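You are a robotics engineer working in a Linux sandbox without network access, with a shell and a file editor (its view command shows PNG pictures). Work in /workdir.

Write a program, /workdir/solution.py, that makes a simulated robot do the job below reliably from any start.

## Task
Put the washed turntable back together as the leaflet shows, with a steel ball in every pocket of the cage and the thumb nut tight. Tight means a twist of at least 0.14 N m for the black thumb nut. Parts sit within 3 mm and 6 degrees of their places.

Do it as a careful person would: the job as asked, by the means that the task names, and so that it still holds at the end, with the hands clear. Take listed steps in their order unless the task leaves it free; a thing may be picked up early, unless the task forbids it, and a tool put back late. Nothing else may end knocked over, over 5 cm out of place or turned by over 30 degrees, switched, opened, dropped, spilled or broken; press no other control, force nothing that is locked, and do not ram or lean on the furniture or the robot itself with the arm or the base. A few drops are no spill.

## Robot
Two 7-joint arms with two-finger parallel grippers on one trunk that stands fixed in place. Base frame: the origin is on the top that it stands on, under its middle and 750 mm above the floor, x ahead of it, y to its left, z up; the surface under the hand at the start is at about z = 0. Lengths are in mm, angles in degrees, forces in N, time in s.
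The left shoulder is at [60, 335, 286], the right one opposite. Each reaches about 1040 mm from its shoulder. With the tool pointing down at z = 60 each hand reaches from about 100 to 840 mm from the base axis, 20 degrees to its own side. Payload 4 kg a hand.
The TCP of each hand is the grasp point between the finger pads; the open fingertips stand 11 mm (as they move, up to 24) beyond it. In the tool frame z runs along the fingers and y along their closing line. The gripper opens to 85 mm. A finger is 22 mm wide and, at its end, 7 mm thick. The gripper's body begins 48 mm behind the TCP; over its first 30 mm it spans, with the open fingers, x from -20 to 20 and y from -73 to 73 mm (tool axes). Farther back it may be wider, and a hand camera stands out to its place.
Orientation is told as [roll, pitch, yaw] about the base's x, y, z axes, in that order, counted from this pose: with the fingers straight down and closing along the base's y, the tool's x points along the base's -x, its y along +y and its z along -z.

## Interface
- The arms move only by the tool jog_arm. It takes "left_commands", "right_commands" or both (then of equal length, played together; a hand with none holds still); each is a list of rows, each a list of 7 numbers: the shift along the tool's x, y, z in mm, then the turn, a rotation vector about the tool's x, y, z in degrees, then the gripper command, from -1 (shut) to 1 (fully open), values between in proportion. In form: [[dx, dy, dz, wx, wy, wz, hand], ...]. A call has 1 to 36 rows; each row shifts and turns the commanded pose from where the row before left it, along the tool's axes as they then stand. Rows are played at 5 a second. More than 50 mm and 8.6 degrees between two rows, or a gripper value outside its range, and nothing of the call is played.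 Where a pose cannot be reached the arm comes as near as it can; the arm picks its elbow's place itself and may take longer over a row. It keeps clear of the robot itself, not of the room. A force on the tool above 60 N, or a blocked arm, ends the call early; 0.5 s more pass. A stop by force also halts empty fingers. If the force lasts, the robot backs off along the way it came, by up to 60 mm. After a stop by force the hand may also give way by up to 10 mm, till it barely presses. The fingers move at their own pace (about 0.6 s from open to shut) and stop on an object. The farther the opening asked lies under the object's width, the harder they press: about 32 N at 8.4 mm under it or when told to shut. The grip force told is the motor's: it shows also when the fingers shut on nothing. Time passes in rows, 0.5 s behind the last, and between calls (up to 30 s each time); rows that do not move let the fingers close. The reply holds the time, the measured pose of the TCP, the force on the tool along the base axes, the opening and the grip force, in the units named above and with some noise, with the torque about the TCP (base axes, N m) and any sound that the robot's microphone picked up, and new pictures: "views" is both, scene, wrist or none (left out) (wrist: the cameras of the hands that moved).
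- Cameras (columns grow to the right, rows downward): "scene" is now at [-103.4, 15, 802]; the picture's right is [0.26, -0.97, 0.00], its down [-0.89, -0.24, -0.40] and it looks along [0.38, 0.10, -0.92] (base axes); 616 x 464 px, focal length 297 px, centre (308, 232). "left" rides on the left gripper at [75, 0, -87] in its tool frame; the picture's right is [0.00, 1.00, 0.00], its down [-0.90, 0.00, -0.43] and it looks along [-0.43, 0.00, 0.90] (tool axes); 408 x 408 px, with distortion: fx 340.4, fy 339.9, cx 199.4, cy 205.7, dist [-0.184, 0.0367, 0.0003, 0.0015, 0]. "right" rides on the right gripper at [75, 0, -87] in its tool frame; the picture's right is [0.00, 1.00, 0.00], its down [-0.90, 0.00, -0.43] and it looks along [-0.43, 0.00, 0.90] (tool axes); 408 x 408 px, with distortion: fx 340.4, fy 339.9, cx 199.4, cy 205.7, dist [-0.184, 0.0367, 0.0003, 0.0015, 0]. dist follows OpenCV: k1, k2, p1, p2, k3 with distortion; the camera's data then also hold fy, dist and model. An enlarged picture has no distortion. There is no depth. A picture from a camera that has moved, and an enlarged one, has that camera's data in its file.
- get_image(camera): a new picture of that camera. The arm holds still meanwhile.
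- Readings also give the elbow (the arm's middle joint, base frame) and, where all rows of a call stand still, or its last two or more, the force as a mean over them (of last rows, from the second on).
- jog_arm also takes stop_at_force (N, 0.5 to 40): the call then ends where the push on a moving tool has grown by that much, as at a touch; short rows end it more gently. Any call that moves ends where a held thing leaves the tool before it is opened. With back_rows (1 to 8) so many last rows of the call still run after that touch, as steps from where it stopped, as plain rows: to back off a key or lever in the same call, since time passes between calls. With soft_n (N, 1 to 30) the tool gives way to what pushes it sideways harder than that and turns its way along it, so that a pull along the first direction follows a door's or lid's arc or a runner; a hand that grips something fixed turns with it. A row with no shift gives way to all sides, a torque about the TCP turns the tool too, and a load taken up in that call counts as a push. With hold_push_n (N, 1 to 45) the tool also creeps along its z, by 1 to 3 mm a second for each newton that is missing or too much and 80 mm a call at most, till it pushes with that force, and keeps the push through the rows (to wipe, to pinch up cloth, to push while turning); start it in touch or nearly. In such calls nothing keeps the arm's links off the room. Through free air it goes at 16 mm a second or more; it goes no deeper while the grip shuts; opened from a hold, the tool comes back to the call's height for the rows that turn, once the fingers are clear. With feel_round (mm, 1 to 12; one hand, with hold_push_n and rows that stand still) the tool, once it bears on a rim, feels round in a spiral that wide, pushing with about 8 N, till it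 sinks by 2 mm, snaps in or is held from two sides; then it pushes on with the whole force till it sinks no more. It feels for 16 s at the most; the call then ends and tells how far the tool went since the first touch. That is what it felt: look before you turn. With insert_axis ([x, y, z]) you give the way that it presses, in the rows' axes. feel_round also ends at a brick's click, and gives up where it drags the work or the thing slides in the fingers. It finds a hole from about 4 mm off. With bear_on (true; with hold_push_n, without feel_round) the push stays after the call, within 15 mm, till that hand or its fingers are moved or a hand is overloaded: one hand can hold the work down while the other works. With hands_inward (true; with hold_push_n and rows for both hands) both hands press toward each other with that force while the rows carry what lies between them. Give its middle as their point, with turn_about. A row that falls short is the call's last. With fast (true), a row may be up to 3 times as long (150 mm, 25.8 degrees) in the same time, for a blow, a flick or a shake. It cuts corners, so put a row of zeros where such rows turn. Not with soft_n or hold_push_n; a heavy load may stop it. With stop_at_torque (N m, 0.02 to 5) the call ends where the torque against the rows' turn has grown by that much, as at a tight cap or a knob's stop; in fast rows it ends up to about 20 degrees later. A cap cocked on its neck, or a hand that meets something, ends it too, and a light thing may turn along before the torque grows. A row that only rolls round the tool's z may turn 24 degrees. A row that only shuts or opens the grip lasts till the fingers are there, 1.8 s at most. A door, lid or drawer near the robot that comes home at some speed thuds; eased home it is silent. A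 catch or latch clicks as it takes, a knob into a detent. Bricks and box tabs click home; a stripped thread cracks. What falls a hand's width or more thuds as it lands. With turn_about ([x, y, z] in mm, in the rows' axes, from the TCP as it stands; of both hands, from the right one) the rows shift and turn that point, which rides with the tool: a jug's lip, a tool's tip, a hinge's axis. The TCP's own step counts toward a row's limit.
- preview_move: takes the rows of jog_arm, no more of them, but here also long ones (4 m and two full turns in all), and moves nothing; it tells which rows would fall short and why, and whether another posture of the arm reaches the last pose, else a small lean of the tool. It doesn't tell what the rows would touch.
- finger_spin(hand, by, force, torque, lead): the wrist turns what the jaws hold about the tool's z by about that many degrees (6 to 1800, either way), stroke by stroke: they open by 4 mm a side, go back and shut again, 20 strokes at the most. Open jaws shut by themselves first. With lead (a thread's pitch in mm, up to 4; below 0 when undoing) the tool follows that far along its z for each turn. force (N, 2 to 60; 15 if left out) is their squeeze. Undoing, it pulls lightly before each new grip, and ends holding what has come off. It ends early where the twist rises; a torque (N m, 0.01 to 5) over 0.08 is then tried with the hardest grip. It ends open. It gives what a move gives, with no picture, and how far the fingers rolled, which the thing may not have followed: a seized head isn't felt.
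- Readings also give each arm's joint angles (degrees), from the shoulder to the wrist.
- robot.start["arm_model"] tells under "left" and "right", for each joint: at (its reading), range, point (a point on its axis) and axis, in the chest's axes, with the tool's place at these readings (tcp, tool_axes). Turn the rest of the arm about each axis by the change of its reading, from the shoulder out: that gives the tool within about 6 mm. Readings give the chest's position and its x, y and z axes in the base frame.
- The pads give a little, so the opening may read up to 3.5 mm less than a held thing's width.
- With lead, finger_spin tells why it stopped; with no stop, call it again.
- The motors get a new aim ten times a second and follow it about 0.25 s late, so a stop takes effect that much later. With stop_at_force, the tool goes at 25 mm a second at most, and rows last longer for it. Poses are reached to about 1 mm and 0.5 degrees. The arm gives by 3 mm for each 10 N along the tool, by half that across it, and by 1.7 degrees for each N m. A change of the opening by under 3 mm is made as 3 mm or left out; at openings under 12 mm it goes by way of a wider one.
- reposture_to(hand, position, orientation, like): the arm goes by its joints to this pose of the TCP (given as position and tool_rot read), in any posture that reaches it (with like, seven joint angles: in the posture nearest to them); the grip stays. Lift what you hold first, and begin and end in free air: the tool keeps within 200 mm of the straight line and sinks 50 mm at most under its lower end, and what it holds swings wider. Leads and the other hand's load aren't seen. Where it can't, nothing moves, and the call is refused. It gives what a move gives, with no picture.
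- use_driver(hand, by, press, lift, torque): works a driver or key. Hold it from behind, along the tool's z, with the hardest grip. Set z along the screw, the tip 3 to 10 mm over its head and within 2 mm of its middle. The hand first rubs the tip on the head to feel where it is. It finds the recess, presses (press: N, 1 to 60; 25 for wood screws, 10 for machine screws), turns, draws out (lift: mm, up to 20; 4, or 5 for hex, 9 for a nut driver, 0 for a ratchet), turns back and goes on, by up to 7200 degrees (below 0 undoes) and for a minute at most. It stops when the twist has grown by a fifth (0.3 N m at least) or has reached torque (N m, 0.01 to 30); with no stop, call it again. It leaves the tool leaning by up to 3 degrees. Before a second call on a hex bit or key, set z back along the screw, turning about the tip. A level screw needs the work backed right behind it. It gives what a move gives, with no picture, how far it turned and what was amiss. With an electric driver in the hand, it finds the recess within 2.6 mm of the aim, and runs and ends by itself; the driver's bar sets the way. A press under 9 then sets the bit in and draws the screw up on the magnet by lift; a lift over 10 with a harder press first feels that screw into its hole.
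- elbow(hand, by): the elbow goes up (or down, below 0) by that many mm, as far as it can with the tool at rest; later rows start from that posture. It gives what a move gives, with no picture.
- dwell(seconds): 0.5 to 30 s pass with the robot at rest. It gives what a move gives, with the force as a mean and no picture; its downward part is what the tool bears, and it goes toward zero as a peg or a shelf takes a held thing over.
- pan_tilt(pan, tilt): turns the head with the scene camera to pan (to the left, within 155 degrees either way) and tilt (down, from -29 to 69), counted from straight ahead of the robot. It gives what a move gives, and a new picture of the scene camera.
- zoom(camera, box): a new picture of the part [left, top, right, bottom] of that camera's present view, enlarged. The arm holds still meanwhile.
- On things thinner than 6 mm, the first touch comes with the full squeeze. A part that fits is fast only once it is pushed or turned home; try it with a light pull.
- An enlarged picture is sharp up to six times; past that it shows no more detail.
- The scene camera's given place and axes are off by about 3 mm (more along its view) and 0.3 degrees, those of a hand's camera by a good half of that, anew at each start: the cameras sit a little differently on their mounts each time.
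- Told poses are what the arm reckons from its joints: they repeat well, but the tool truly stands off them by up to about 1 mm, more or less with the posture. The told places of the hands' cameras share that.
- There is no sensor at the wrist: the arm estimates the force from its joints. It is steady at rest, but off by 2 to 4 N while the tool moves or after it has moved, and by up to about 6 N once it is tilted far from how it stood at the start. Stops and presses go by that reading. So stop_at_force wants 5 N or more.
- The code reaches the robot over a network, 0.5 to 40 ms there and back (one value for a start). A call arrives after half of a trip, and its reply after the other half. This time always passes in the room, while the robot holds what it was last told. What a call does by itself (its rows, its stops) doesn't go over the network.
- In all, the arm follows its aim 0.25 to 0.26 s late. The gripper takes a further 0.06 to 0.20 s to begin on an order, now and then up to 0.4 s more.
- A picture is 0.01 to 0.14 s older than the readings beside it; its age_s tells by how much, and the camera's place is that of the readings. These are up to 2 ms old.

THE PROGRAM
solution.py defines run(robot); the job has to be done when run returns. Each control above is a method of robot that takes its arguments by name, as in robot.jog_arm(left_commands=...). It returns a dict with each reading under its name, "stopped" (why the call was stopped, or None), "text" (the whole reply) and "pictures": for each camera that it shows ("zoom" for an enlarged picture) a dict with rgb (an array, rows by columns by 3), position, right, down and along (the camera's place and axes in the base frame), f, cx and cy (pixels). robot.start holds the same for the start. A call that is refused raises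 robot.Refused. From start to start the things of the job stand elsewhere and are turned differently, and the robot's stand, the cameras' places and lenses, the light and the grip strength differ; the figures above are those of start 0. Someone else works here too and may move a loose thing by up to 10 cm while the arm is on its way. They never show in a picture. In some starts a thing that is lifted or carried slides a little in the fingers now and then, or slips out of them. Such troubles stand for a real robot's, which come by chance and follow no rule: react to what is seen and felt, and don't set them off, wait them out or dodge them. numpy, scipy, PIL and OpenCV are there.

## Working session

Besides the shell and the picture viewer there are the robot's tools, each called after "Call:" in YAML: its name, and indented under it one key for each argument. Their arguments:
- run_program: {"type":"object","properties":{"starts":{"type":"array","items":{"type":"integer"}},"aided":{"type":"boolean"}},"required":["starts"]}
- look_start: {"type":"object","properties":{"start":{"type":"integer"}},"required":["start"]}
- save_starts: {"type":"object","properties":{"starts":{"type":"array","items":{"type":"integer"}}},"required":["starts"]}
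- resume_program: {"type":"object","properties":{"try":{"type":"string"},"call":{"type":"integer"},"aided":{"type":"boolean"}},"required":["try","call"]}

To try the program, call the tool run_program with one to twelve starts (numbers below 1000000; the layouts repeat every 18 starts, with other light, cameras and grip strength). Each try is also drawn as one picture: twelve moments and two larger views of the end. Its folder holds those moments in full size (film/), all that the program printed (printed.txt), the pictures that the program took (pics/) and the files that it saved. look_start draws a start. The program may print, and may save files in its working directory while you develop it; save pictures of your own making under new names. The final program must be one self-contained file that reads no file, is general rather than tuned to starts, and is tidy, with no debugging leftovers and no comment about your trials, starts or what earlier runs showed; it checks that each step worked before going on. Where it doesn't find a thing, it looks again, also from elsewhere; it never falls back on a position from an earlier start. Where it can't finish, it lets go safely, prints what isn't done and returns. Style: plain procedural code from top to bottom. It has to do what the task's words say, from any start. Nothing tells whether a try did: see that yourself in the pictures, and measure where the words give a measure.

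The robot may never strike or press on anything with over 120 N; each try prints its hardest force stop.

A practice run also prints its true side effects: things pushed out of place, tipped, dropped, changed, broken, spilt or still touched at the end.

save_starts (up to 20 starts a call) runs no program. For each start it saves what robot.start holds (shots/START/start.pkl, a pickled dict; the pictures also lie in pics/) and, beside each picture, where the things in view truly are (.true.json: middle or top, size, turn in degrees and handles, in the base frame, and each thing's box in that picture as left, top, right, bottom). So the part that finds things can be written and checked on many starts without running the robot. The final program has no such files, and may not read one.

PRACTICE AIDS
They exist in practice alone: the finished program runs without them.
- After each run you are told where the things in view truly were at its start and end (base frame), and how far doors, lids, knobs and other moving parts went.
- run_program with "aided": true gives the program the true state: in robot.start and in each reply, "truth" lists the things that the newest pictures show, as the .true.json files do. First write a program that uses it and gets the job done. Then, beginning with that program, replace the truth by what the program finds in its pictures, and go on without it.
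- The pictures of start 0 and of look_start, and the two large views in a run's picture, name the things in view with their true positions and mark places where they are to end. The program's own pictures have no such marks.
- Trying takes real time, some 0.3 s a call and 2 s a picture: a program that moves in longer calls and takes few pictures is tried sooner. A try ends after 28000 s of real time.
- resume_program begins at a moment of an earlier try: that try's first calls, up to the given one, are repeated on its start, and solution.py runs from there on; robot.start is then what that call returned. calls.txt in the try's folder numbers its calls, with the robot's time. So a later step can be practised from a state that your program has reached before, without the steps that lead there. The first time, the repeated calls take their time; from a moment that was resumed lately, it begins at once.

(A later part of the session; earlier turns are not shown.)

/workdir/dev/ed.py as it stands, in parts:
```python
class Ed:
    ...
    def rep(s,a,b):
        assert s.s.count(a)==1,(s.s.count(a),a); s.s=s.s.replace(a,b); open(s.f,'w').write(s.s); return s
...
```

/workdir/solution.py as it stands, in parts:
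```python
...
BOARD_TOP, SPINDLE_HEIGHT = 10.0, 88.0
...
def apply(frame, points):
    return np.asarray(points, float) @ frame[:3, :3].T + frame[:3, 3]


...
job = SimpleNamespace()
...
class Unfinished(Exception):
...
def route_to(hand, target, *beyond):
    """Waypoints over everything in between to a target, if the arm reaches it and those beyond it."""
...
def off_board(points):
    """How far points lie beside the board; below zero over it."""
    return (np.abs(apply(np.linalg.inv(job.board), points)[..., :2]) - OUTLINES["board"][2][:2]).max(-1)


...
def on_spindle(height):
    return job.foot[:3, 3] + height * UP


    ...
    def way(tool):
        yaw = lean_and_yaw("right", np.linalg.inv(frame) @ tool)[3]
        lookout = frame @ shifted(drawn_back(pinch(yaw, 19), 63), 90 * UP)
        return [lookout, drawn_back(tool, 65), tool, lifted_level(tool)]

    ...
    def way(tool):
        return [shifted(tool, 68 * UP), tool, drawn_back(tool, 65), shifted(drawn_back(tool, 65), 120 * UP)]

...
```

```bash
cd /workdir && cat dev/p1.py dev/p9.py; cat dev/sum.sh dev/f.sh
```

```text
"""Reassemble a stripped turntable: cage, six balls, hub, collar, thumb nut, plate.

Lengths are in mm and angles in degrees. A pose is a 4 x 4 matrix in the base frame; a part's
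own origin is the middle of its underside and its z is its axis.
"""
import heapq
from itertools import product
from types import SimpleNamespace

import cv2
import numpy as np
from scipy.ndimage import maximum_filter
from scipy.optimize import least_squares
from scipy.spatial.transform import Rotation

# ---------------------------------------------------------------- the parts and the gripper

# Each part as a stack of cylinders (radius, bottom, top) ...
SOLIDS = {
    "foot": [(78, 0, 10), (47, 10, 26), (6, 26, 74), (4, 74, 88)],
    "cage": [(46, 0, 6), (11, 6, 15)],
    "ball": [(8, 0, 16)],
    "held ball": [(8, 0, 16)],
    "hub": [(45, 0, 6), (22, 6, 22), (19.5, 22, 24)],
    "collar": [(11.9, 0, 8)],
    "nut": [(14.2, 0, 14)],
    "plate": [(28, 0, 44), (90, 44, 53.4)],
}
# ... and the circular edges that a camera sees of it (radius, height).
RIMS = {
    "foot": [(78, 10), (47.05, 26)],
    "cage": [(45.85, 6), (46, 0), (6.5, 15)],
    "hub": [(44.95, 6), (45, 0), (6.5, 24), (19.45, 24)],
    "collar": [(11.75, 8), (11.9, 0.3), (7.4, 8), (6.42, 7)],
    "nut": [(14.2, 14), (14.2, 0), (4.32, 14)],
    "plate": [(90, 53.2)],
}
# The corners of the board's top and of the leaning leaflet's face.
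OUTLINES = {
    "board": [(-160, -400, 10), (160, -400, 10), (160, 400, 10), (-160, 400, 10)],
    "leaflet": [(0, -210, 2), (150, -210, 263), (150, 210, 263), (0, 210, 2)],
}
POCKET_CIRCLE, POCKET_RADIUS, BALL_RADIUS = 32.0, 8.56, 8.0
BOARD_TOP, SPINDLE_HEIGHT = 10.0, 88.0
GROUND = (0.0, BOARD_TOP)
TABLE_AREA = np.array([[-60.0, -480.0], [660.0, 700.0]])
UP = np.array([0.0, 0.0, 1.0])


def unit(v):
    return v / np.linalg.norm(v, axis=-1, keepdims=True)


def turn(vector):
    return Rotation.from_rotvec(vector, degrees=True).as_matrix()


def turn_of(matrix):
    return Rotation.from_matrix(matrix).as_rotvec(degrees=True)


def pose(position=(0, 0, 0), axes=np.eye(3)):
    out = np.eye(4)
    out[:3, :3], out[:3, 3] = axes, position
    return out


def shifted(frame, shift):
    return pose(frame[:3, 3] + shift, frame[:3, :3])


def apart(a, b):
    """The level distance between two poses."""
    return float(np.linalg.norm(a[:2, 3] - b[:2, 3]))


def apply(frame, points):
    return np.asarray(points, float) @ frame[:3, :3].T + frame[:3, 3]


def swing(a, b):
    """The shortest rotation that takes direction a to direction b."""
    cross = np.cross(a, b)
    size = np.linalg.norm(cross)
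    return turn(cross / max(size, 1e-12) * np.degrees(np.arctan2(size, a @ b)))


def tilt_of(frame):
    return float(np.degrees(np.arccos(min(1.0, abs(frame[2, 2])))))


def heading(angle):
    return np.array([np.cos(np.radians(angle)), np.sin(np.radians(angle)), 0.0])


def pockets_of(cage):
    return apply(cage, [POCKET_CIRCLE * heading(60 * i) for i in range(6)])


def top_of(kind, frame):
    return apply(frame, (BALL_RADIUS if kind == "ball" else RIMS[kind][0][1]) * UP)


def radius_of(kind):
    return max(radius for radius, _, _ in SOLIDS[kind])


def finger_reach(gap):
    """How far the fingertips stand beyond the TCP."""
    return 24.4 - 13.4 * ((gap - 10) / 75) ** 2


def gripper_boxes(gap):
    """Pads, fingers, linkage, body, wrist and camera as (low corner, high corner) in tool axes."""
    tip, half = finger_reach(gap), gap / 2
    boxes = [([-20, -40, -78], [20, 40, -48]), ([-46, -46, -330], [46, 46, -78]),
             ([46, -25, -125], [92, 25, -92])]
    for x, y0, y1, z0, z1 in ((11, half, half + 7.5, tip - 18, tip),
                              (11, half, half + 14, tip - 38, tip - 18),
                              (14, half + 2, half + 31, tip - 58, tip - 38),
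                              (20, 0, 53 + gap / 4, -64, min(tip - 58, -40)),
                              (20, 0, 65 + gap / 10, -88, -64)):
        boxes += [([-x, y0, z0], [x, y1, z1]), ([-x, -y1, z0], [x, -y0, z1])]
    return np.array(boxes, float)


def gripper_points(gap):
    shares = np.array(list(product(np.linspace(0, 1, 5), repeat=3)))
    points = np.array([low + shares * (high - low) for low, high in gripper_boxes(gap)])
    wrist = points[1, :, :2]
    wrist *= wrist.max() / np.maximum(np.linalg.norm(wrist, axis=1, keepdims=True), wrist.max())
    return np.concatenate(points)




# ================================================================ dev only
import pickle, base64, functools, sys
np.set_printoptions(precision=1, suppress=True, linewidth=200)
TW = []; LOG = []; CALLS = [0]; OUT = open('trace.txt', 'w'); STATES = {}
def say(*a):
    print(f"[{CALLS[0]} {job.readings['t']:.0f}s]", *a, file=OUT, flush=True)
def fs(f): return f"{f[:3,3]} t{tilt_of(f):.1f}"
def brief(h):
    l = job.readings
    return f"{h} {l[h+'_position']} {l[h+'_tool_rot']} F{l[h+'_wrist_force']} T{l[h+'_ft_torque']} gap {l[h+'_finger_gap']}/{l[h+'_grip_force']} J{np.round(l[h+'_joint angles']).astype(int).tolist()}"
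class Spy:
    def __init__(s, r): s.r = r; s.start = r.start; s.Refused = r.Refused
    def __getattr__(s, n):
        def f(**k):
            CALLS[0] += 1
            r = getattr(s.r, n)(**k)
            if 'leant' in r.get('text', ''): print('LEANT', CALLS[0]); say('LEANT', [l for l in r['text'].split('\n') if 'leant' in l])
            if n == 'jog_arm' and sys._getframe(3).f_code.co_name == 'twist_of_roll': TW.append([r[h + '_ft_torque'][2] for h in SIDE if h + '_commands' in k][0])
            if n == 'preview_move':
                if 'fall short' in r['text']: say('   preview', r['text'].split('(',1)[1][:75])
            elif r.get('stopped') or n in ('finger_spin', 'reposture_to') or 'feel_round' in k:
                extra = [l for l in r['text'].split('\n') if not l.startswith(('left_', 'right_', 't:', 'chest', 'head')) and 'joints allow' not in l]
                say('   ', n, 'STOP', ' '.join(extra).replace('the force on the tool changed by as much as was asked; the commanded pose now lies on the row', 'FORCE')[:260].split("'s line")[0], [l for l in extra if 'sound' in l])
            elif 'sound' in r.get('text', '') or 'out of reach' in r.get('text', ''):
                say('   ', n, [l for l in r['text'].split('\n') if 'sound' in l or 'out of reach' in l])
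            return r
        return f
def wrap(name, show):
    f = globals()[name]
    @functools.wraps(f)
    def g(*a, **k):
        try: r = f(*a, **k)
        except Setback as e:
            say(name, 'SETBACK', e); raise
        t = show(r, *a, **k)
        if t: say(name, t)
        return r
    globals()[name] = g
def checkpoint(tag):
    STATES[CALLS[0]] = pickle.dumps({k: v for k, v in vars(job).items() if k not in ('robot', 'readings', 'lens')} | {'lens': {h: dict(l, rgb=np.zeros(l['rgb'].shape[:2] + (0,), np.uint8)) for h, l in job.lens.items()}})
    pickle.dump(STATES, open('states.pkl', 'wb')); return f'CHECKPOINT {CALLS[0]} {tag}'
def keep(p):
    q = dict(p, rgb=cv2.imencode('.png', p['rgb'])[1]); return q
_fit = fit_part
def fit_part(pictures, kind, guesses, search, spread, others=()):
    r = _fit(pictures, kind, guesses, search, spread, others)
    caller = sys._getframe(1).f_code.co_name
    if LOG and 'tool' in pictures[-1]: LOG[-1][2].setdefault('fits', []).append((kind, r[0])); LOG[-1][2]['others'] = list(others)
    if caller not in ('fit_lying', 'find_outline', 'fit_plate'):
        say('  fit', caller, kind, fs(r[0]), f's{r[1]:.2f} moved', r[0][:3, 3] - guesses[0][:3, 3])
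    return r
wrap('hand_picture', lambda r, h, p, rad: LOG.append((CALLS[0], sys._getframe(2).f_code.co_name, keep(r), known_parts(), job.held and dict(vars(job.held)))) and None)
wrap('survey', lambda r: f"foot {job.foot[:3,3]} " + ' '.join(f'{k}{fs(f)}' for k, f in job.loose) + ' ' + checkpoint('survey'))
wrap('calibrate', lambda r, h: f"{h} {np.round(job.camera_error[h],2).tolist()} foot {job.foot[:3,3]}")
wrap('calibrate_cameras', lambda r: f"head {job.head_error} " + checkpoint('cal'))
wrap('choose', lambda r, *a: f"{r[0]} {r[1][:3,3]} {lean_and_yaw(*r)}")
wrap('look_closely', lambda r, h, g, k, f: f"{k} {fs(r)} moved {r[:3,3]-f[:3,3]}")
wrap('settle', lambda r, h, t: f"err {tool_pose(h)[:3,3]-t[:3,3]}")
wrap('feel_to', lambda r, h, t, **k: f"left {r:.1f} err {tool_pose(h)[:3,3]-t[:3,3]} {brief(h)}")
wrap('measure_in_hand', lambda r: f"{job.held.kind} {job.held.frame[:3,3]} axis {np.degrees(job.held.frame[:2,2])} gap {finger_gap(job.held.hand)}")
wrap('twist_of_roll', lambda r, h: f'{r:.2f} {TW[-9:]}')
_held = still_held
def still_held():
    r = _held()
    if not r and sys._getframe(1).f_code.co_name == 'put_back':
        say('LOST', job.held.kind, brief(job.held.hand)); hand_picture(job.held.hand, held_part()[1][:3, 3], 200)
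    return r
_sf = set_fingers
def set_fingers(h, o):
    _sf(h, o)
    if sys._getframe(1).f_code.co_name in ('pick', 'pick_plate'): say('  closed', finger_gap(h), job.readings[h + '_grip_force'], job.readings[h + '_wrist_force'])
wrap('inspect', lambda r, h: f'{len(job.fitted)} fitted ' + checkpoint('inspect')); wrap('put_back', lambda r: 'ok'); wrap('fit_plate', lambda r, p, *a: 'tool' in p and f'{fs(r[0])} s{r[1]:.2f}'); wrap('right_plate', lambda r, f: 'ok')
wrap('spin_nut', lambda r, h, **k: brief(h)); wrap('over_nut', lambda r, *a: 'ok'); wrap('move', lambda *a, **k: ''); wrap('check_grip', lambda r: job.held.kind == 'plate' and brief(job.held.hand))
for n in ('pick', 'tighten', 'pick_plate'):
    if n in globals(): wrap(n, lambda r, *a, n=n: checkpoint(n + str(a)))
_begin, _run = begin, run
def begin(robot):
    if STATE:
        job.robot, job.readings = robot, dict(robot.start); _begin(robot) if 0 else None; vars(job).update(dict(mistaken=[], chosen=[], failed=[], calibrated=True, unsure=False, twist=0.0) | pickle.loads(base64.b64decode(STATE)))
    else: _begin(robot)
def run(robot):
    CALLS[0] = FIRST
    try: globals().get('test', _run)(Spy(robot))
    except Setback as e: print('SETBACK', e)
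    except Exception as e:
        import traceback; traceback.print_exc(file=OUT); print('CRASH', repr(e), traceback.extract_tb(e.__traceback__)[-1][1:3])
    finally: pickle.dump(LOG, open('log.pkl', 'wb'))
#!/bin/bash
# sum.sh NNN : short digest of each try's trace
for d in /workdir/runs/$1_start*; do echo "== $(basename $d)"; grep -E "SETBACK|STOP|sound|out of reach" $d/trace.txt | grep -v -E "finger_spin STOP|reposture_to STOP  \[\]" | awk '{k=$0; sub(/^\[[0-9]+ [0-9]+s\] *[a-z_]+ /,"",k); if(k!=p) print; p=k}' | cut -c1-${2:-150} | head -${3:-12}; grep -A8 Traceback $d/printed.txt | tail -4; done
f () 
{ 
    awk -v a=$2 -v b=$3 '{n=substr($1,2)+0} n>=a && n<=b' runs/$1/trace.txt | grep -v -E "settle|  fit measure_in" | awk '{k=$0; sub(/^\[[0-9]+ [0-9]+s\] */,"",k); sub(/row [0-9]+/,"",k); if(k~/^preview/){k=substr(k,1,32); if(k==p){c++; next}} if(c) print "   (+" c " like it)"; c=0; p=k; print}' | cut -c1-${4:-200}
}
```

```bash
cd /workdir && for d in runs/021_* runs/022_* runs/025_* runs/029_*; do echo -n "$(basename $d) "; grep "check_grip right" $d/trace.txt | sed -E 's/.*check_grip right (\[[^]]*\]) (\[[^]]*\]).*J(\[.*\])/\1 \2 \3/' | sed -n '1p;$p' | tr '\n' ' '; echo; done; grep -n -B6 -A3 LEANT runs/029_start1/trace.txt | cut -c1-260 | head -40
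```

```text
021_start1 [408.1, 429.4, 94.6] [88.4, 0.3, -24.7] [86, 81, 37, 84, -12, -63, 58] [368.0, 64.1, 155.3] [90.9, -1.6, 10.0] [15, 65, 2, 117, 86, -93, 93] 
021_start2 [335.1, 335.6, 94.9] [88.2, 0.2, -25.1] [94, 78, 34, 107, -16, -80, 58] [410.0, 84.2, 154.4] [90.8, -1.1, 10.0] [16, 65, 1, 108, 84, -91, 84] 
021_start3 [421.3, 431.2, 100.1] [85.7, 0.0, -24.0] [36, 89, -55, 81, 16, -54, 140] [370.4, 64.8, 154.9] [90.4, -1.4, 10.2] [-8, 71, -30, 115, 97, -62, 91] 
021_start4 [335.5, 383.7, 93.7] [88.2, 0.1, -25.0] [41, 88, -49, 96, 13, -76, 138] [370.3, 60.7, 153.7] [90.5, -1.1, 10.0] [-18, 78, -43, 115, 104, -48, 88] 
021_start5 [420.6, 424.2, 95.9] [88.4, 0.0, -25.0] [84, 80, 35, 84, -10, -64, 59] [366.3, 61.3, 154.7] [90.6, -1.2, 10.0] [14, 65, 0, 117, 87, -91, 93] 
021_start6 [366.2, 447.1, 95.1] [87.5, -0.1, -25.0] [97, 85, 48, 84, -19, -56, 50] [368.2, 66.3, 155.1] [90.4, -1.2, 10.3] [16, 64, 2, 116, 86, -92, 92] 
021_start7 [391.8, 440.3, 95.1] [88.3, 0.0, -25.2] [92, 83, 43, 83, -16, -59, 54] [362.7, 69.7, 154.4] [91.1, -1.2, 10.1] [17, 65, 3, 117, 84, -94, 93] 
021_start8 [378.6, 358.8, 94.3] [87.3, 0.1, -25.0] [79, 73, 21, 100, -7, -77, 71] [369.3, -36.6, 154.4] [90.8, -1.4, 9.7] [-2, 65, 0, 119, 102, -90, 95] 
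022_start10 [387.7, 398.5, 145.5] [87.5, 0.3, -0.2] [76, 76, 42, 86, -158, 84, -135] [305.0, 28.4, 155.4] [89.8, -1.5, 10.3] [16, 66, 8, 129, -91, 98, -74] 
022_start11 [368.1, 449.3, 144.7] [87.4, 0.4, 14.8] [69, 81, 42, 64, -147, 83, -144] [364.3, 84.3, 154.5] [90.1, -1.4, 9.9] [25, 65, 11, 117, -100, 100, -89] 
022_start12 [400.8, 439.3, 148.6] [87.8, 0.1, 15.2] [66, 82, 44, 59, -146, 85, -147] [389.3, 106.6, 154.8] [91.0, -1.1, 9.9] [27, 66, 11, 111, -103, 100, -95] 
022_start13 [388.1, 458.6, 144.1] [87.4, 0.2, -24.8] [50, 76, -35, 81, 4, -59, 122] [366.3, 84.3, 154.4] [90.0, -1.3, 9.8] [25, 65, 11, 117, 79, -100, 90] 
022_start14 [368.6, 461.7, 147.3] [88.0, 0.2, 14.9] [69, 82, 42, 61, -147, 82, -145] [365.9, 84.0, 154.6] [90.3, -1.3, 10.0] [24, 65, 10, 117, -100, 100, -89] 
022_start16 [352.5, 465.4, 146.0] [87.9, 0.1, -24.6] [73, 69, 1, 83, -8, -60, 93] [378.9, 140.6, 155.0] [90.6, -1.3, 9.7] [25, 65, 2, 110, 75, -91, 86] 
022_start17 [309.2, 456.9, 144.2] [87.0, 0.0, -24.7] [59, 73, -31, 87, -4, -67, 121] [399.3, 135.1, 155.1] [90.1, -1.2, 9.8] [34, 66, 18, 108, 70, -103, 79] 
022_start9 
025_start20 [343.0, 352.3, 149.9] [87.6, 0.2, -25.0] [39, 78, -47, 106, 8, -77, 135] [401.9, 106.4, 154.7] [90.2, -0.9, 10.2] [-11, 77, -43, 107, 102, -49, 83] 
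025_start29 [326.8, 448.5, 146.3] [87.1, -0.1, -25.1] [72, 67, -4, 88, -10, -64, 98] [365.3, 83.1, 154.2] [90.6, -1.2, 10.2] [24, 65, 10, 116, 81, -99, 91] 
025_start33 [365.8, 347.5, 147.9] [87.5, -0.1, -24.8] [35, 79, -48, 105, 11, -74, 136] [355.4, -11.1, 155.0] [90.4, -1.2, 10.2] [-6, 66, -11, 120, 101, -79, 95] 
025_start36 [400.8, 372.3, 149.0] [87.4, 0.1, -25.1] [37, 76, -43, 97, 11, -67, 129] [366.0, -16.0, 154.5] [90.5, -1.0, 9.9] [-21, 71, -30, 118, 109, -62, 88] 
025_start37 [411.5, 448.0, 147.8] [87.7, -0.3, -29.8] [75, 70, 11, 82, -12, -57, 86] [434.9, 482.2, 147.0] [87.4, 0.2, -30.1] [83, 75, 30, 72, -16, -47, 71] 
025_start39 [432.6, 444.2, 146.5] [87.1, -0.4, -29.8] [68, 69, 2, 81, -8, -57, 92] [367.4, 85.4, 156.0] [89.8, -0.3, 9.8] [25, 64, 11, 117, 79, -100, 89] 
025_start40 
025_start45 [381.4, 368.9, 148.0] [87.5, -0.3, -34.9] [69, 65, -4, 99, -17, -73, 98] [364.4, 85.7, 155.1] [90.0, -1.0, 9.9] [24, 64, 9, 117, 80, -98, 90] 
029_start1 [375.3, 385.2, 148.5] [87.1, -0.1, -30.1] [85, 67, 23, 98, -15, -66, 74] [363.9, 82.2, 152.7] [90.7, -1.9, 10.0] [-151, -67, -159, 116, 80, -110, 90] 
029_start13 [385.0, 454.6, 146.9] [87.1, -0.5, -24.8] [62, 70, -12, 83, -2, -59, 102] [385.5, 91.8, 153.4] [89.6, -1.3, 30.1] [-15, 89, -62, 90, 154, -52, 38] 
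029_start15 [344.5, 310.1, 149.4] [87.4, 0.0, -24.9] [31, 82, -53, 113, 12, -80, 143] [344.5, 310.1, 149.4] [87.4, 0.0, -24.9] [31, 82, -53, 113, 12, -80, 143] 
029_start4 [314.9, 374.3, 148.8] [87.4, -0.2, -39.7] [62, 72, -32, 98, 158, 86, -56] [314.9, 374.3, 148.8] [87.4, -0.2, -39.7] [62, 72, -32, 98, 158, 86, -56] 
172-[302 365s] choose right [395.8 202.7  97.5] [49.9 37.8  0.  13.7]
173-[305 373s] fit_plate [362.8 218.6  25.4] t35.4 s0.99
174-[306 378s] feel_to left -0.0 err [ 0.5 -0.  -0. ] right [437.2, 157.7, 119.8] [61.7, 22.3, 26.2] F[-1.7, -0.4, -1.7] T[0.21, 0.15, 0.08] gap 40.0/0.0 J[-143, -67, -151, 68, 98, -98, 23]
175-[308 379s] settle err [-0.   0.3 -0.4]
176-[309 384s] feel_to left 1.0 err [ 0.7 -0.5  0.7] right [401.4, 203.4, 92.2] [62.2, 22.5, 26.5] F[-1.3, 0.0, -1.9] T[0.06, -0.05, -0.03] gap 40.0/0.1 J[-138, -69, -153, 70, 95, -94, 24]
177-[310 385s]   closed 9.9 26.8 [-1.0, 0.7, -0.9]
178:[311 385s] LEANT ['the right forearm leant on something, up to 14 N']
179-[311 391s] check_grip right [400.9, 204.0, 159.1] [89.8, 0.3, 37.8] F[-1.5, -0.8, -7.0] T[0.17, 0.02, -0.19] gap 9.9/27.1 J[-146, -75, -164, 66, 87, -107, 51]
180-[311 391s] pick_plate CHECKPOINT 311 pick_plate()
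181-[312 391s] choose right [366.   85.2 111. ] [88.6 15.6  0.  10. ]
```

```bash
cd /workdir && cat dev/fk.py | head -40; . dev/f.sh; grep -n "finds no way" -B8 runs/029_start13/trace.txt | cut -c1-220 | head -60
```

```text
import pickle,numpy as np
from scipy.spatial.transform import Rotation as R
np.set_printoptions(precision=0,suppress=True,linewidth=200)
M=pickle.load(open('/workdir/shots/3/start.pkl','rb'))['arm_model']
def fk(hand,q):
    m=M[hand]; P=np.array(m['point']+[m['tcp']],float); A=np.array(m['axis'],float)
    for i in range(7):
        r=R.from_rotvec(A[i]/np.linalg.norm(A[i])*(q[i]-m['at'][i]),degrees=True).as_matrix()
        P[i+1:]=(P[i+1:]-P[i])@r.T+P[i]; A[i+1:]=A[i+1:]@r.T
    return P+[0,0,286]
if __name__=='__main__':
    for q in ([37,86,-53,80,0,-45,146],[36,89,-55,81,16,-54,140],[86,81,37,84,-12,-63,58],[94,78,34,107,-16,-80,58],[75,68,18,99,2,-60,72],[-8,71,-30,115,97,-62,91],[-18,78,-43,115,104,-48,88],[14,65,0,117,87,-91,93],[0,72,2,114,101,-92,98]):
        P=fk('right',q); print(q,'elbow',P[3],'j5',P[4],'wrist',P[5],'j7',P[6],'tcp',P[7])
136-[223 269s]    preview row 19: the arm would meet the robot's body; short by 8.0 mm and 1.0 degree
137-[224 269s]    preview row 22: the arm would meet the robot's body; short by 9.0 mm and 2.0 degree
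138-[225 269s]    preview row 18: the arm would meet the robot's body; short by 18.0 mm and 2.0 degre
139-[226 269s]    preview row 22: the arm would meet the robot's body; short by 29.0 mm and 5.0 degre
140-[227 269s]    preview row 18: the arm would meet the robot's body; short by 27.0 mm and 3.0 degre
141-[228 269s] choose right [339.6 366.6  57.8] [ 50.2 -50.2   0.  -45. ]
142-[229 269s]    preview row 20: the arm would meet the robot's body; short by 27.0 mm and 3.0 degre
143-[230 269s]    preview row 24: the arm would meet the robot's body; short by 18.0 mm and 3.0 degre
144:[230 269s] pick_plate SETBACK the right hand finds no way to its aim
--
151-[251 284s]    preview row 19: the arm would meet the robot's body; short by 8.0 mm and 1.0 degree
152-[252 284s]    preview row 22: the arm would meet the robot's body; short by 9.0 mm and 2.0 degree
153-[253 284s]    preview row 18: the arm would meet the robot's body; short by 18.0 mm and 2.0 degre
154-[254 284s]    preview row 22: the arm would meet the robot's body; short by 29.0 mm and 5.0 degre
155-[255 284s]    preview row 18: the arm would meet the robot's body; short by 27.0 mm and 3.0 degre
156-[256 284s] choose right [339.5 366.6  57.8] [ 50.2 -50.2   0.  -45. ]
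157-[257 284s]    preview row 20: the arm would meet the robot's body; short by 27.0 mm and 3.0 degre
158-[258 284s]    preview row 24: the arm would meet the robot's body; short by 18.0 mm and 3.0 degre
159:[258 284s] pick_plate SETBACK the right hand finds no way to its aim
```

```bash
cd /workdir && cat > /tmp/e.py <<'EOF'
import sys; sys.path.insert(0,'dev')
from ed import Ed
e=Ed(4)
e.rep('''def levels_under(frame):''','''def off_leaflet(points):
    """How far points lie before, beside or over the leaflet."""
    x, y, z = apply(np.linalg.inv(job.leaflet), points).T
    return np.max([0.5 * z - 0.87 * x, np.abs(y) - 212, z - 270], 0)


def levels_under(frame):''')
e.rep('''    rooms = [8 * points[:, 2], np.maximum(off_board(points) + 1, 8 * (points[:, 2] - BOARD_TOP))]
    x, y, z = apply(np.linalg.inv(job.leaflet), points).T
    rooms.append(np.max([0.5 * z - 0.87 * x, np.abs(y) - 212, z - 270], 0))
''','''    rooms = [8 * points[:, 2], np.maximum(off_board(points) + 1, 8 * (points[:, 2] - BOARD_TOP)), off_leaflet(points)]
''')
e.rep('''        if route_to(hand, *way(tool)):
            job.chosen''','''        first, *rest = way(tool)
        if route_to(hand, first) and (not rest or route_to(hand, first, *rest)):
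            job.chosen''')
e=Ed(5)
e.rep('''    """How far the arm behind a level tool stays from the nut, even if the forearm rises only gently over it."""''','''    """How far the arm behind a level tool stays from nut and leaflet, even if the forearm rises only gently."""''')
e.rep('''    return np.linalg.norm(arm - on_spindle(SPINDLE_HEIGHT), axis=1).min() - 65''','''    return np.minimum(np.linalg.norm(arm - on_spindle(SPINDLE_HEIGHT), axis=1), off_leaflet(arm)).min() - 65''')
EOF
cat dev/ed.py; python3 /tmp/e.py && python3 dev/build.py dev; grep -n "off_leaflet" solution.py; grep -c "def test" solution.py
```

```text
class Ed:
    def __init__(s,n): s.f=f'/workdir/dev/p{n}.py'; s.s=open(s.f).read()
    def rep(s,a,b):
        assert s.s.count(a)==1,(s.s.count(a),a); s.s=s.s.replace(a,b); open(s.f,'w').write(s.s); return s
    def fn(s,name,new):
        "replace a top-level function"
        import re
        a=s.s.index(f'def {name}('); m=re.search(r'\n\n\n(?=\S)',s.s[a:]); b=a+m.start() if m else len(s.s.rstrip('\n'))
        s.s=s.s[:a]+new.strip('\n')+s.s[b:]; open(s.f,'w').write(s.s); return s
built 1558 lines; long: []
800:def off_leaflet(points):
926:    rooms = [8 * points[:, 2], np.maximum(off_board(points) + 1, 8 * (points[:, 2] - BOARD_TOP)), off_leaflet(points)]
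1375:    return np.minimum(np.linalg.norm(arm - on_spindle(SPINDLE_HEIGHT), axis=1), off_leaflet(arm)).min() - 65
0
```

Call:
run_program:
  starts: [46,47,48,49,50,51,52,53]

```text
start 46: the program ran to its end; ended at 812 s after 638 calls; force stops 0; side effects: none; picture: runs/030_start46/film.png
truly, at the start (base frame, mm): turntable foot middle [297.0, 88.0, 54.0], turned -90.0 degrees; yellow ball cage middle [123.0, 172.0, 15.0], turned 0.0 degrees; steel ball middle [483.0, -169.0, 8.0], turned -97.0 degrees; steel ball middle [416.0, -173.0, 18.0], turned -68.0 degrees; steel ball middle [366.0, -251.0, 18.0], turned -35.0 degrees; steel ball middle [429.0, -21.0, 18.0], turned 164.0 degrees; turntable hub middle [107.0, -129.0, 18.0], turned -3.0 degrees; brass collar middle [387.0, -64.0, 14.0], turned -172.0 degrees; white turntable plate middle [387.0, 457.0, 37.0], turned -100.0 degrees; black thumb nut middle [150.0, 33.0, 17.0], turned -114.0 degrees; turntable leaflet middle [576.0, 98.0, 133.0], turned -92.0 degrees; turntable ware board middle [297.0, 88.0, 6.0], turned -90.0 degrees
truly, at the end (base frame, mm): turntable foot middle [297.0, 88.0, 54.0], turned -90.0 degrees; white turntable plate middle [297.0, 88.0, 85.0], turned -60.0 degrees
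Setback: the cage is not in the fingers
Setback: the nut is not tight
The turntable is together; the nut took a twist of 0.39 N m.

start 47: the program ran to its end; ended at 720 s after 542 calls; force stops 0; side effects: none; picture: runs/030_start47/film.png
truly, at the start (base frame, mm): turntable foot middle [356.0, 144.0, 54.0], turned -90.0 degrees; yellow ball cage middle [440.0, 324.0, 17.0], turned 171.0 degrees; steel ball middle [201.0, -186.0, 18.0], turned 150.0 degrees; steel ball middle [300.0, -153.0, 18.0], turned 177.0 degrees; steel ball middle [405.0, -70.0, 18.0], turned 32.0 degrees; turntable hub middle [421.0, -16.0, 22.0], turned -90.0 degrees; brass collar middle [344.0, -201.0, 14.0], turned -139.0 degrees; white turntable plate middle [354.0, 505.0, 37.0], turned 82.0 degrees; black thumb nut middle [210.0, 93.0, 17.0], turned 42.0 degrees; turntable leaflet middle [627.0, 123.0, 133.0], turned -90.0 degrees; turntable ware board middle [356.0, 144.0, 6.0], turned -90.0 degrees
truly, at the end (base frame, mm): turntable foot middle [356.0, 144.0, 54.0], turned -90.0 degrees; yellow ball cage middle [356.0, 144.0, 43.0], turned 165.0 degrees; turntable hub middle [356.0, 144.0, 64.0], turned -86.0 degrees; white turntable plate middle [356.0, 144.0, 85.0], turned 116.0 degrees
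Setback: the ball is not in its place
The turntable is together; the nut took a twist of 0.42 N m.

start 48: the program ran to its end; ended at 737 s after 538 calls; force stops 0; side effects: none; picture: runs/030_start48/film.png
truly, at the start (base frame, mm): turntable foot middle [379.0, 166.0, 54.0], turned 77.0 degrees; yellow ball cage middle [198.0, 304.0, 17.0], turned 102.0 degrees; steel ball middle [489.0, -170.0, 18.0], turned -57.0 degrees; steel ball middle [358.0, -157.0, 18.0], turned -118.0 degrees; turntable hub middle [170.0, -123.0, 18.0], turned -122.0 degrees; brass collar middle [373.0, -111.0, 14.0], turned 116.0 degrees; white turntable plate middle [385.0, 495.0, 37.0], turned 97.0 degrees; black thumb nut middle [256.0, -175.0, 17.0], turned -97.0 degrees; turntable leaflet middle [630.0, 128.0, 133.0], turned -90.0 degrees; turntable ware board middle [356.0, 144.0, 6.0], turned -90.0 degrees
truly, at the end (base frame, mm): turntable foot middle [379.0, 166.0, 54.0], turned 77.0 degrees; white turntable plate middle [379.0, 166.0, 85.0], turned 130.0 degrees
The turntable is together; the nut took a twist of 0.25 N m.

start 49: the program ran to its end; ended at 738 s after 545 calls; force stops 0; side effects: none; picture: runs/030_start49/film.png
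truly, at the start (base frame, mm): turntable foot middle [356.0, 144.0, 54.0], turned -90.0 degrees; yellow ball cage middle [215.0, 387.0, 17.0], turned 34.0 degrees; steel ball middle [311.0, -185.0, 18.0], turned 72.0 degrees; steel ball middle [481.0, 51.0, 18.0], turned -166.0 degrees; steel ball middle [497.0, -144.0, 18.0], turned -62.0 degrees; turntable hub middle [423.0, -67.0, 22.0], turned 77.0 degrees; brass collar middle [267.0, 19.0, 14.0], turned -64.0 degrees; white turntable plate middle [412.0, 511.0, 37.0], turned 98.0 degrees; black thumb nut middle [178.0, -149.0, 7.0], turned 114.0 degrees; turntable leaflet middle [626.0, 128.0, 133.0], turned -91.0 degrees; turntable ware board middle [356.0, 144.0, 6.0], turned -90.0 degrees
truly, at the end (base frame, mm): turntable foot middle [356.0, 144.0, 54.0], turned -90.0 degrees; steel ball middle [389.0, 146.0, 44.0], turned -120.0 degrees; white turntable plate middle [356.0, 144.0, 85.0], turned 132.0 degrees
The turntable is together; the nut took a twist of 0.30 N m.

start 50: the program ran to its end; ended at 778 s after 584 calls; force stops 0; side effects: none; picture: runs/030_start50/film.png
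truly, at the start (base frame, mm): turntable foot middle [356.0, 144.0, 54.0], turned -90.0 degrees; yellow ball cage middle [201.0, 343.0, 17.0], turned -166.0 degrees; steel ball middle [411.0, -150.0, 18.0], turned -124.0 degrees; steel ball middle [204.0, -189.0, 18.0], turned 44.0 degrees; steel ball middle [331.0, -18.0, 18.0], turned -117.0 degrees; steel ball middle [423.0, -73.0, 18.0], turned -45.0 degrees; turntable hub middle [421.0, -16.0, 22.0], turned -90.0 degrees; brass collar middle [247.0, -166.0, 14.0], turned 95.0 degrees; white turntable plate middle [352.0, 518.0, 37.0], turned 179.0 degrees; black thumb nut middle [539.0, -150.0, 7.0], turned -34.0 degrees; turntable leaflet middle [628.0, 131.0, 133.0], turned -90.0 degrees; turntable ware board middle [356.0, 144.0, 6.0], turned -90.0 degrees
truly, at the end (base frame, mm): turntable foot middle [356.0, 144.0, 54.0], turned -90.0 degrees; steel ball middle [331.0, 166.0, 44.0], turned -111.0 degrees; steel ball middle [362.0, 175.0, 44.0], turned -54.0 degrees; turntable hub middle [356.0, 144.0, 64.0], turned -87.0 degrees; white turntable plate middle [356.0, 144.0, 85.0], turned -147.0 degrees; black thumb nut middle [356.0, 144.0, 92.0], turned -30.0 degrees
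Setback: the nut is not in the fingers
The turntable is together; the nut took a twist of 0.47 N m.

start 51: the program ran to its end; ended at 683 s after 530 calls; force stops 0; side effects: none; picture: runs/030_start51/film.png
truly, at the start (base frame, mm): turntable foot middle [346.0, 49.0, 54.0], turned -90.0 degrees; yellow ball cage middle [198.0, 289.0, 17.0], turned 54.0 degrees; steel ball middle [276.0, -200.0, 18.0], turned 29.0 degrees; steel ball middle [435.0, -288.0, 18.0], turned -70.0 degrees; steel ball middle [505.0, -192.0, 18.0], turned -114.0 degrees; steel ball middle [357.0, -287.0, 18.0], turned -170.0 degrees; turntable hub middle [411.0, -111.0, 22.0], turned -90.0 degrees; brass collar middle [324.0, -170.0, 14.0], turned 177.0 degrees; white turntable plate middle [391.0, 405.0, 37.0], turned 88.0 degrees; black thumb nut middle [452.0, -238.0, 17.0], turned -95.0 degrees; turntable leaflet middle [620.0, 30.0, 133.0], turned -90.0 degrees; turntable ware board middle [346.0, 49.0, 6.0], turned -90.0 degrees
truly, at the end (base frame, mm): turntable foot middle [346.0, 49.0, 54.0], turned -90.0 degrees; steel ball middle [337.0, 18.0, 44.0], turned 131.0 degrees; turntable hub middle [345.0, 48.0, 64.0], turned -85.0 degrees; brass collar middle [345.0, 49.0, 80.0], turned -179.0 degrees; white turntable plate middle [346.0, 48.0, 85.0], turned 122.0 degrees; black thumb nut middle [346.0, 49.0, 92.0], turned -90.0 degrees
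The turntable is together; the nut took a twist of 0.50 N m.

start 52: the program ran to its end; ended at 725 s after 532 calls; force stops 0; side effects: none; picture: runs/030_start52/film.png
truly, at the start (base frame, mm): turntable foot middle [369.0, 200.0, 54.0], turned 112.0 degrees; yellow ball cage middle [209.0, 311.0, 17.0], turned 7.0 degrees; steel ball middle [538.0, -118.0, 8.0], turned 21.0 degrees; steel ball middle [382.0, -191.0, 18.0], turned -179.0 degrees; turntable hub middle [370.0, 21.0, 22.0], turned -90.0 degrees; brass collar middle [405.0, -117.0, 14.0], turned 123.0 degrees; white turntable plate middle [378.0, 517.0, 37.0], turned -151.0 degrees; black thumb nut middle [273.0, -150.0, 17.0], turned 81.0 degrees; turntable leaflet middle [620.0, 130.0, 133.0], turned -90.0 degrees; turntable ware board middle [356.0, 144.0, 6.0], turned -90.0 degrees
truly, at the end (base frame, mm): turntable foot middle [369.0, 200.0, 54.0], turned 112.0 degrees; white turntable plate middle [368.0, 200.0, 85.0], turned -119.0 degrees
The turntable is together; the nut took a twist of 0.49 N m.

start 53: the program ran to its end; ended at 726 s after 549 calls; force stops 0; side effects: none; picture: runs/030_start53/film.png
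truly, at the start (base frame, mm): turntable foot middle [389.0, 194.0, 54.0], turned -24.0 degrees; yellow ball cage middle [202.0, 300.0, 17.0], turned -66.0 degrees; steel ball middle [409.0, -106.0, 18.0], turned 37.0 degrees; steel ball middle [511.0, -131.0, 18.0], turned -29.0 degrees; turntable hub middle [366.0, 19.0, 22.0], turned 161.0 degrees; brass collar middle [313.0, -207.0, 14.0], turned -141.0 degrees; white turntable plate middle [334.0, 508.0, 37.0], turned 22.0 degrees; black thumb nut middle [232.0, -127.0, 17.0], turned 84.0 degrees; turntable leaflet middle [620.0, 130.0, 133.0], turned -90.0 degrees; turntable ware board middle [356.0, 144.0, 6.0], turned -90.0 degrees
truly, at the end (base frame, mm): turntable foot middle [389.0, 194.0, 54.0], turned -24.0 degrees; white turntable plate middle [389.0, 194.0, 85.0], turned 55.0 degrees
The turntable is together; the nut took a twist of 0.54 N m.
```

```bash
cd /workdir && dev/sum.sh 030 170; grep -h "twist_of_roll" runs/030_start*/trace.txt | cut -c1-140; ls runs/030_start46
```

```text
== 030_start46
[59 80s] check_grip SETBACK the cage is not in the fingers
[540 676s] tighten SETBACK the nut is not tight
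== 030_start47
== 030_start48
== 030_start49
== 030_start50
[395 410s] check_grip SETBACK the nut is not in the fingers
== 030_start51
== 030_start52
== 030_start53
[528 663s] twist_of_roll -0.05 [0.12, 0.1, 0.06, 0.02, -0.03, -0.08, -0.1, -0.12, -0.01]
[538 674s] twist_of_roll 0.10 [0.17, 0.14, 0.23, 0.38, 0.27, 0.09, -0.02, 0.04, -0.15]
[587 732s] twist_of_roll 0.08 [0.05, 0.09, 0.11, 0.09, 0.04, 0.06, 0.07, 0.09, 0.15]
[597 744s] twist_of_roll 0.47 [0.39, 0.46, 0.48, 0.59, 0.54, 0.5, 0.44, 0.41, 0.35]
[485 633s] twist_of_roll -0.03 [-0.06, -0.01, -0.06, -0.03, 0.02, 0.05, -0.13, 0.01, -0.08]
[495 644s] twist_of_roll 0.40 [0.27, 0.08, 0.3, 0.43, 0.33, 0.33, 0.48, 0.44, 0.37]
[480 649s] twist_of_roll 0.04 [0.13, 0.19, 0.08, 0.02, 0.06, 0.03, 0.08, 0.14, -0.07]
[490 660s] twist_of_roll 0.29 [0.25, 0.21, 0.34, 0.45, 0.27, 0.19, 0.25, 0.32, 0.28]
[488 652s] twist_of_roll 0.11 [0.02, 0.0, 0.08, 0.13, 0.16, 0.09, 0.04, 0.11, 0.11]
[498 663s] twist_of_roll 0.41 [0.35, 0.37, 0.27, 0.26, 0.42, 0.48, 0.51, 0.42, 0.37]
[523 686s] twist_of_roll -0.10 [-0.04, -0.08, -0.07, -0.03, -0.06, -0.06, -0.15, -0.12, -0.18]
[533 697s] twist_of_roll 0.37 [-0.06, -0.02, 0.06, 0.16, 0.27, 0.37, 0.44, 0.54, 0.46]
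[471 593s] twist_of_roll -0.09 [0.06, 0.04, 0.03, -0.07, -0.1, -0.18, -0.04, -0.07, -0.11]
[481 604s] twist_of_roll 0.40 [0.12, 0.12, 0.15, 0.3, 0.42, 0.47, 0.41, 0.45, 0.38]
[477 641s] twist_of_roll -0.01 [0.05, 0.1, 0.09, 0.18, 0.01, -0.01, 0.01, -0.15, -0.07]
[487 653s] twist_of_roll 0.49 [0.19, 0.2, 0.21, 0.17, 0.44, 0.47, 0.63, 0.72, 0.49]
[491 641s] twist_of_roll 0.04 [0.04, 0.12, 0.16, 0.09, 0.09, -0.01, -0.01, 0.1, -0.02]
[501 652s] twist_of_roll 0.58 [0.29, 0.16, 0.26, 0.57, 0.59, 0.6, 0.67, 0.54, 0.51]
calls.txt
film
film.png
log.pkl
pics
printed.txt
solution.py
states.pkl
trace.txt
```

View /workdir/runs/030_start46/film.png

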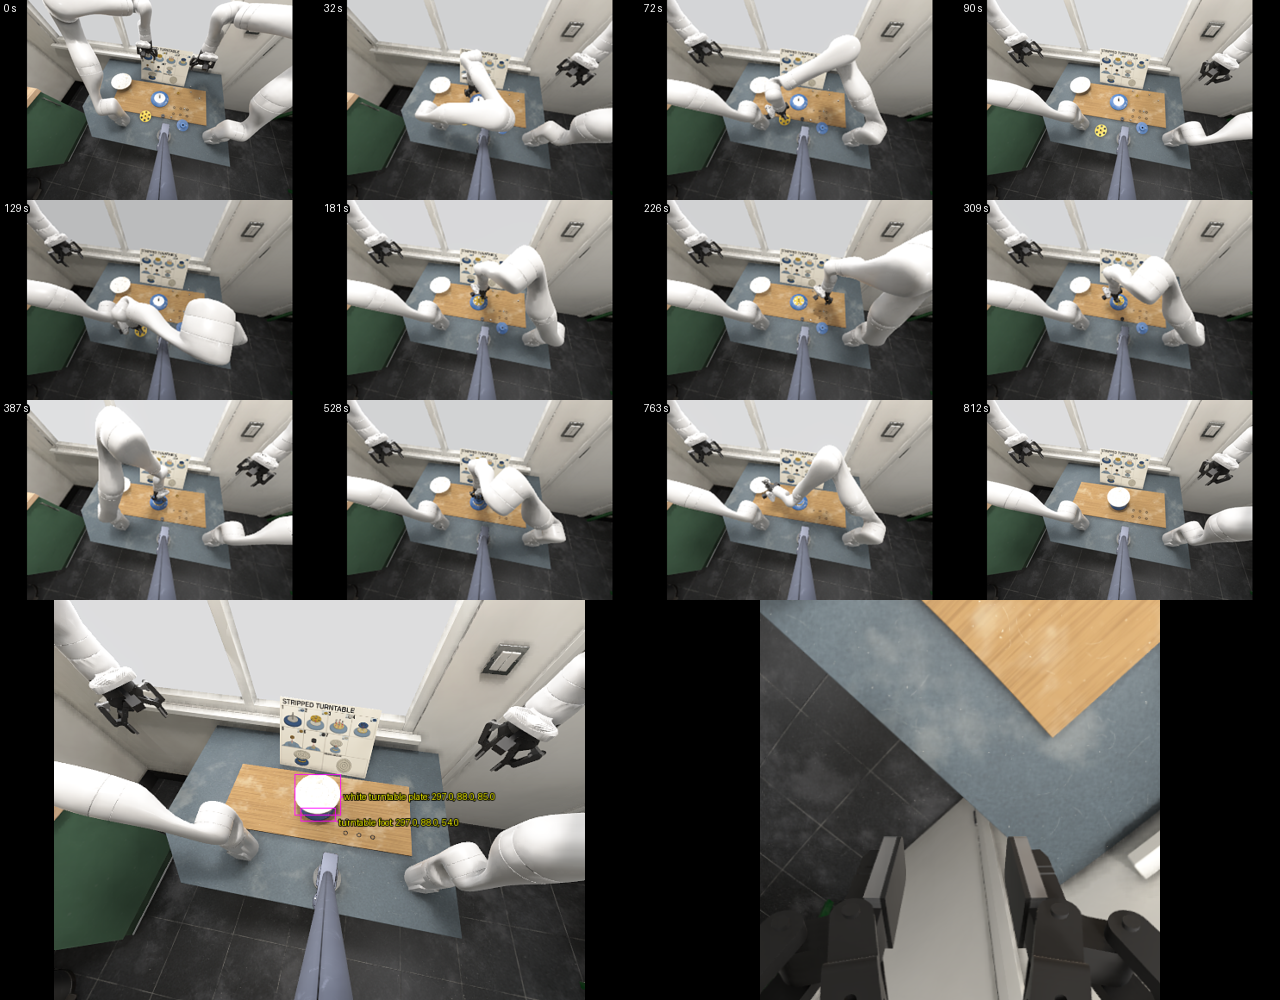

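```bash
cd /workdir && . dev/f.sh; f 030_start46 40 125 210 | head -70
```

```text
[40 61s]   fit calibrate foot [298.1  86.9   8.9] t0.3 s0.99 moved [ 0.9 -1.2 -1.1]
[40 61s] calibrate right [1.75, 1.19, -0.92, 0.11, -0.25, 0.73] foot [297.5  87.5  10. ]
[40 61s] calibrate_cameras head [-0.7 -2.6  2.4] CHECKPOINT 40 cal
[42 61s] choose right [124.6 171.3  42.3] [  0.   0.   0. -45.]
[43 61s] choose right [ 82.2 128.9 152.3] [  0.   0.   0. -45.]
[49 68s] look_closely cage [125.3 172.    7.6] t9.5 moved [0.7 0.6 1. ]
[51 68s] choose right [119.9 171.8  39.4] [  0.2  -9.5   0.  -45. ]
[54 76s] feel_to left 0.2 err [0.2 0.7 0.3] right [120.1, 172.5, 39.7] [6.7, -6.8, -45.2] F[-1.8, -0.7, -0.4] T[0.18, -0.01, -0.01] gap 34.8/0.0 J[66, 53, -40, 93, 52, 56, 7]
[59 80s]   closed 12.8 0.1 [-1.1, 0.8, 0.7]
[59 80s] check_grip SETBACK the cage is not in the fingers
[59 80s] pick SETBACK the cage is not in the fingers
[59 80s] LOST cage right [120.5, 171.3, 39.3] [7.0, -6.4, -45.3] F[-1.1, 0.8, 0.7] T[-0.05, -0.01, -0.25] gap 12.8/0.1 J[65, 52, -40, 94, 52, 55, 6]
[62 83s] put_back ok
[74 90s]   fit fit_slant nut [157.9  32.9   2.3] t16.8 s0.94 moved [ 1.5 10.7 -4.4]
[74 90s]   fit fit_slant nut [ 175.7 -158.8   18. ] t35.8 s0.54 moved [-10.1   7.1  -2.5]
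[74 90s]   fit fit_slant nut [ 246.7 -159.7    6.3] t25.1 s0.51 moved [ 2.6  7.3 -3.6]
[74 90s]   fit fit_slant nut [178.8 -46.7   6. ] t31.4 s0.51 moved [-8.5 13.2 -3.1]
[74 90s]   fit fit_slant collar [390.9 -65.7   2.1] t12.8 s0.93 moved [-3.3  6.  -2.5]
[74 90s]   fit fit_slant collar [153.  -36.1   2.5] t19.8 s0.56 moved [-3.9  6.3 -2.3]
[74 90s]   fit fit_slant collar [ 248.1 -106.5    4.9] t24.1 s0.79 moved [ 1.8  5.3 -2.1]
[74 90s]   fit fit_slant collar [244.3 -47.7   5.9] t32.6 s0.78 moved [ 2.5  6.3 -1.7]
[74 90s] survey foot [297.5  87.5  10. ] plate[386.4 456.7  10. ] t0.0 hub[ 110.3 -131.1    3.1] t7.9 cage[ 35.6 179.9   0. ] t0.0 nut[157.9  32.9   2.3] t16.8 collar[387.7 -65.   10. ] t0.0 ball[ 417.2 -174.  
[75 90s] choose left [320.  126.5 175. ] [ 0.  0.  0. 60.]
[78 110s]   fit fit_foot foot [297.8  88.4  10.1] t0.0 s0.99 moved [0.3 0.9 0.1]
[79 110s]   fit measure_cage cage [297.6  87.7  35.7] t0.0 s0.50 moved [-0.2 -0.7 -0.3]
[79 110s] inspect 0 fitted CHECKPOINT 79 inspect
[83 115s] choose right [ 35.6 179.9  42.3] [  0.   0.   0. -45.]
[84 115s] choose right [ -6.9 137.5 152.3] [  0.   0.   0. -45.]
[90 126s] look_closely cage [ 36.7 180.9   0. ] t0.0 moved [1.2 1.  0. ]
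[92 126s] choose right [ 36.7 180.9  32.3] [ -0.   0.   0. -45.]
[94 132s] feel_to left -0.3 err [-0.3  0.5 -0.4] right [36.4, 181.4, 31.9] [0.0, 0.0, -45.0] F[-1.7, 0.8, 0.6] T[-0.03, -0.22, -0.08] gap 35.2/0.1 J[-79, -47, -161, 92, -20, 44, 61]
[99 137s]   closed 22.0 33.7 [-2.6, 0.7, -0.7]
[101 138s] measure_in_hand cage [ 0.1  0.5 32.6] axis [-0.2 -0.1] gap 22.0
[101 138s] pick CHECKPOINT 101 pick('cage',)
[102 138s] choose right [297.5  88.  144.6] [ -0.2  -0.1   0.  -40. ]
[105 144s] measure_in_hand cage [-0.4  0.4 32.2] axis [-0.2  0.1] gap 22.0
[106 144s]   fit fit_foot foot [298.   87.7  10. ] t0.0 s0.98 moved [ 0.3 -0.7  0. ]
[109 153s] feel_to left -0.1 err [ 0.7  0.3 -0.1] right [298.1, 87.9, 67.6] [-0.1, -0.6, -39.9] F[-1.6, 0.0, 4.1] T[-0.26, -0.03, -0.03] gap 22.0/33.3 J[-104, -42, -152, 97, -25, 47, 104]
[112 155s] choose right [337.   65.2 175. ] [  0.   0.   0. -30.]
[115 158s]   fit fit_foot foot [298.2  88.3   9.8] t0.0 s0.99 moved [ 0.2  0.6 -0.2]
[116 158s]   fit measure_cage cage [298.7  88.   35.5] t0.2 s0.93 moved [ 0.5 -0.3 -0.5]
[116 158s] inspect 1 fitted CHECKPOINT 116 inspect
[118 158s] choose right [ 417.2 -174.    36.3] [  0.   0.   0. -45.]
[119 158s] choose right [ 459.6 -131.6  146.3] [  0.   0.   0. -45.]
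[125 164s] look_closely ball [ 415.9 -173.3   10. ] t0.0 moved [-1.3  0.8  0. ]
```

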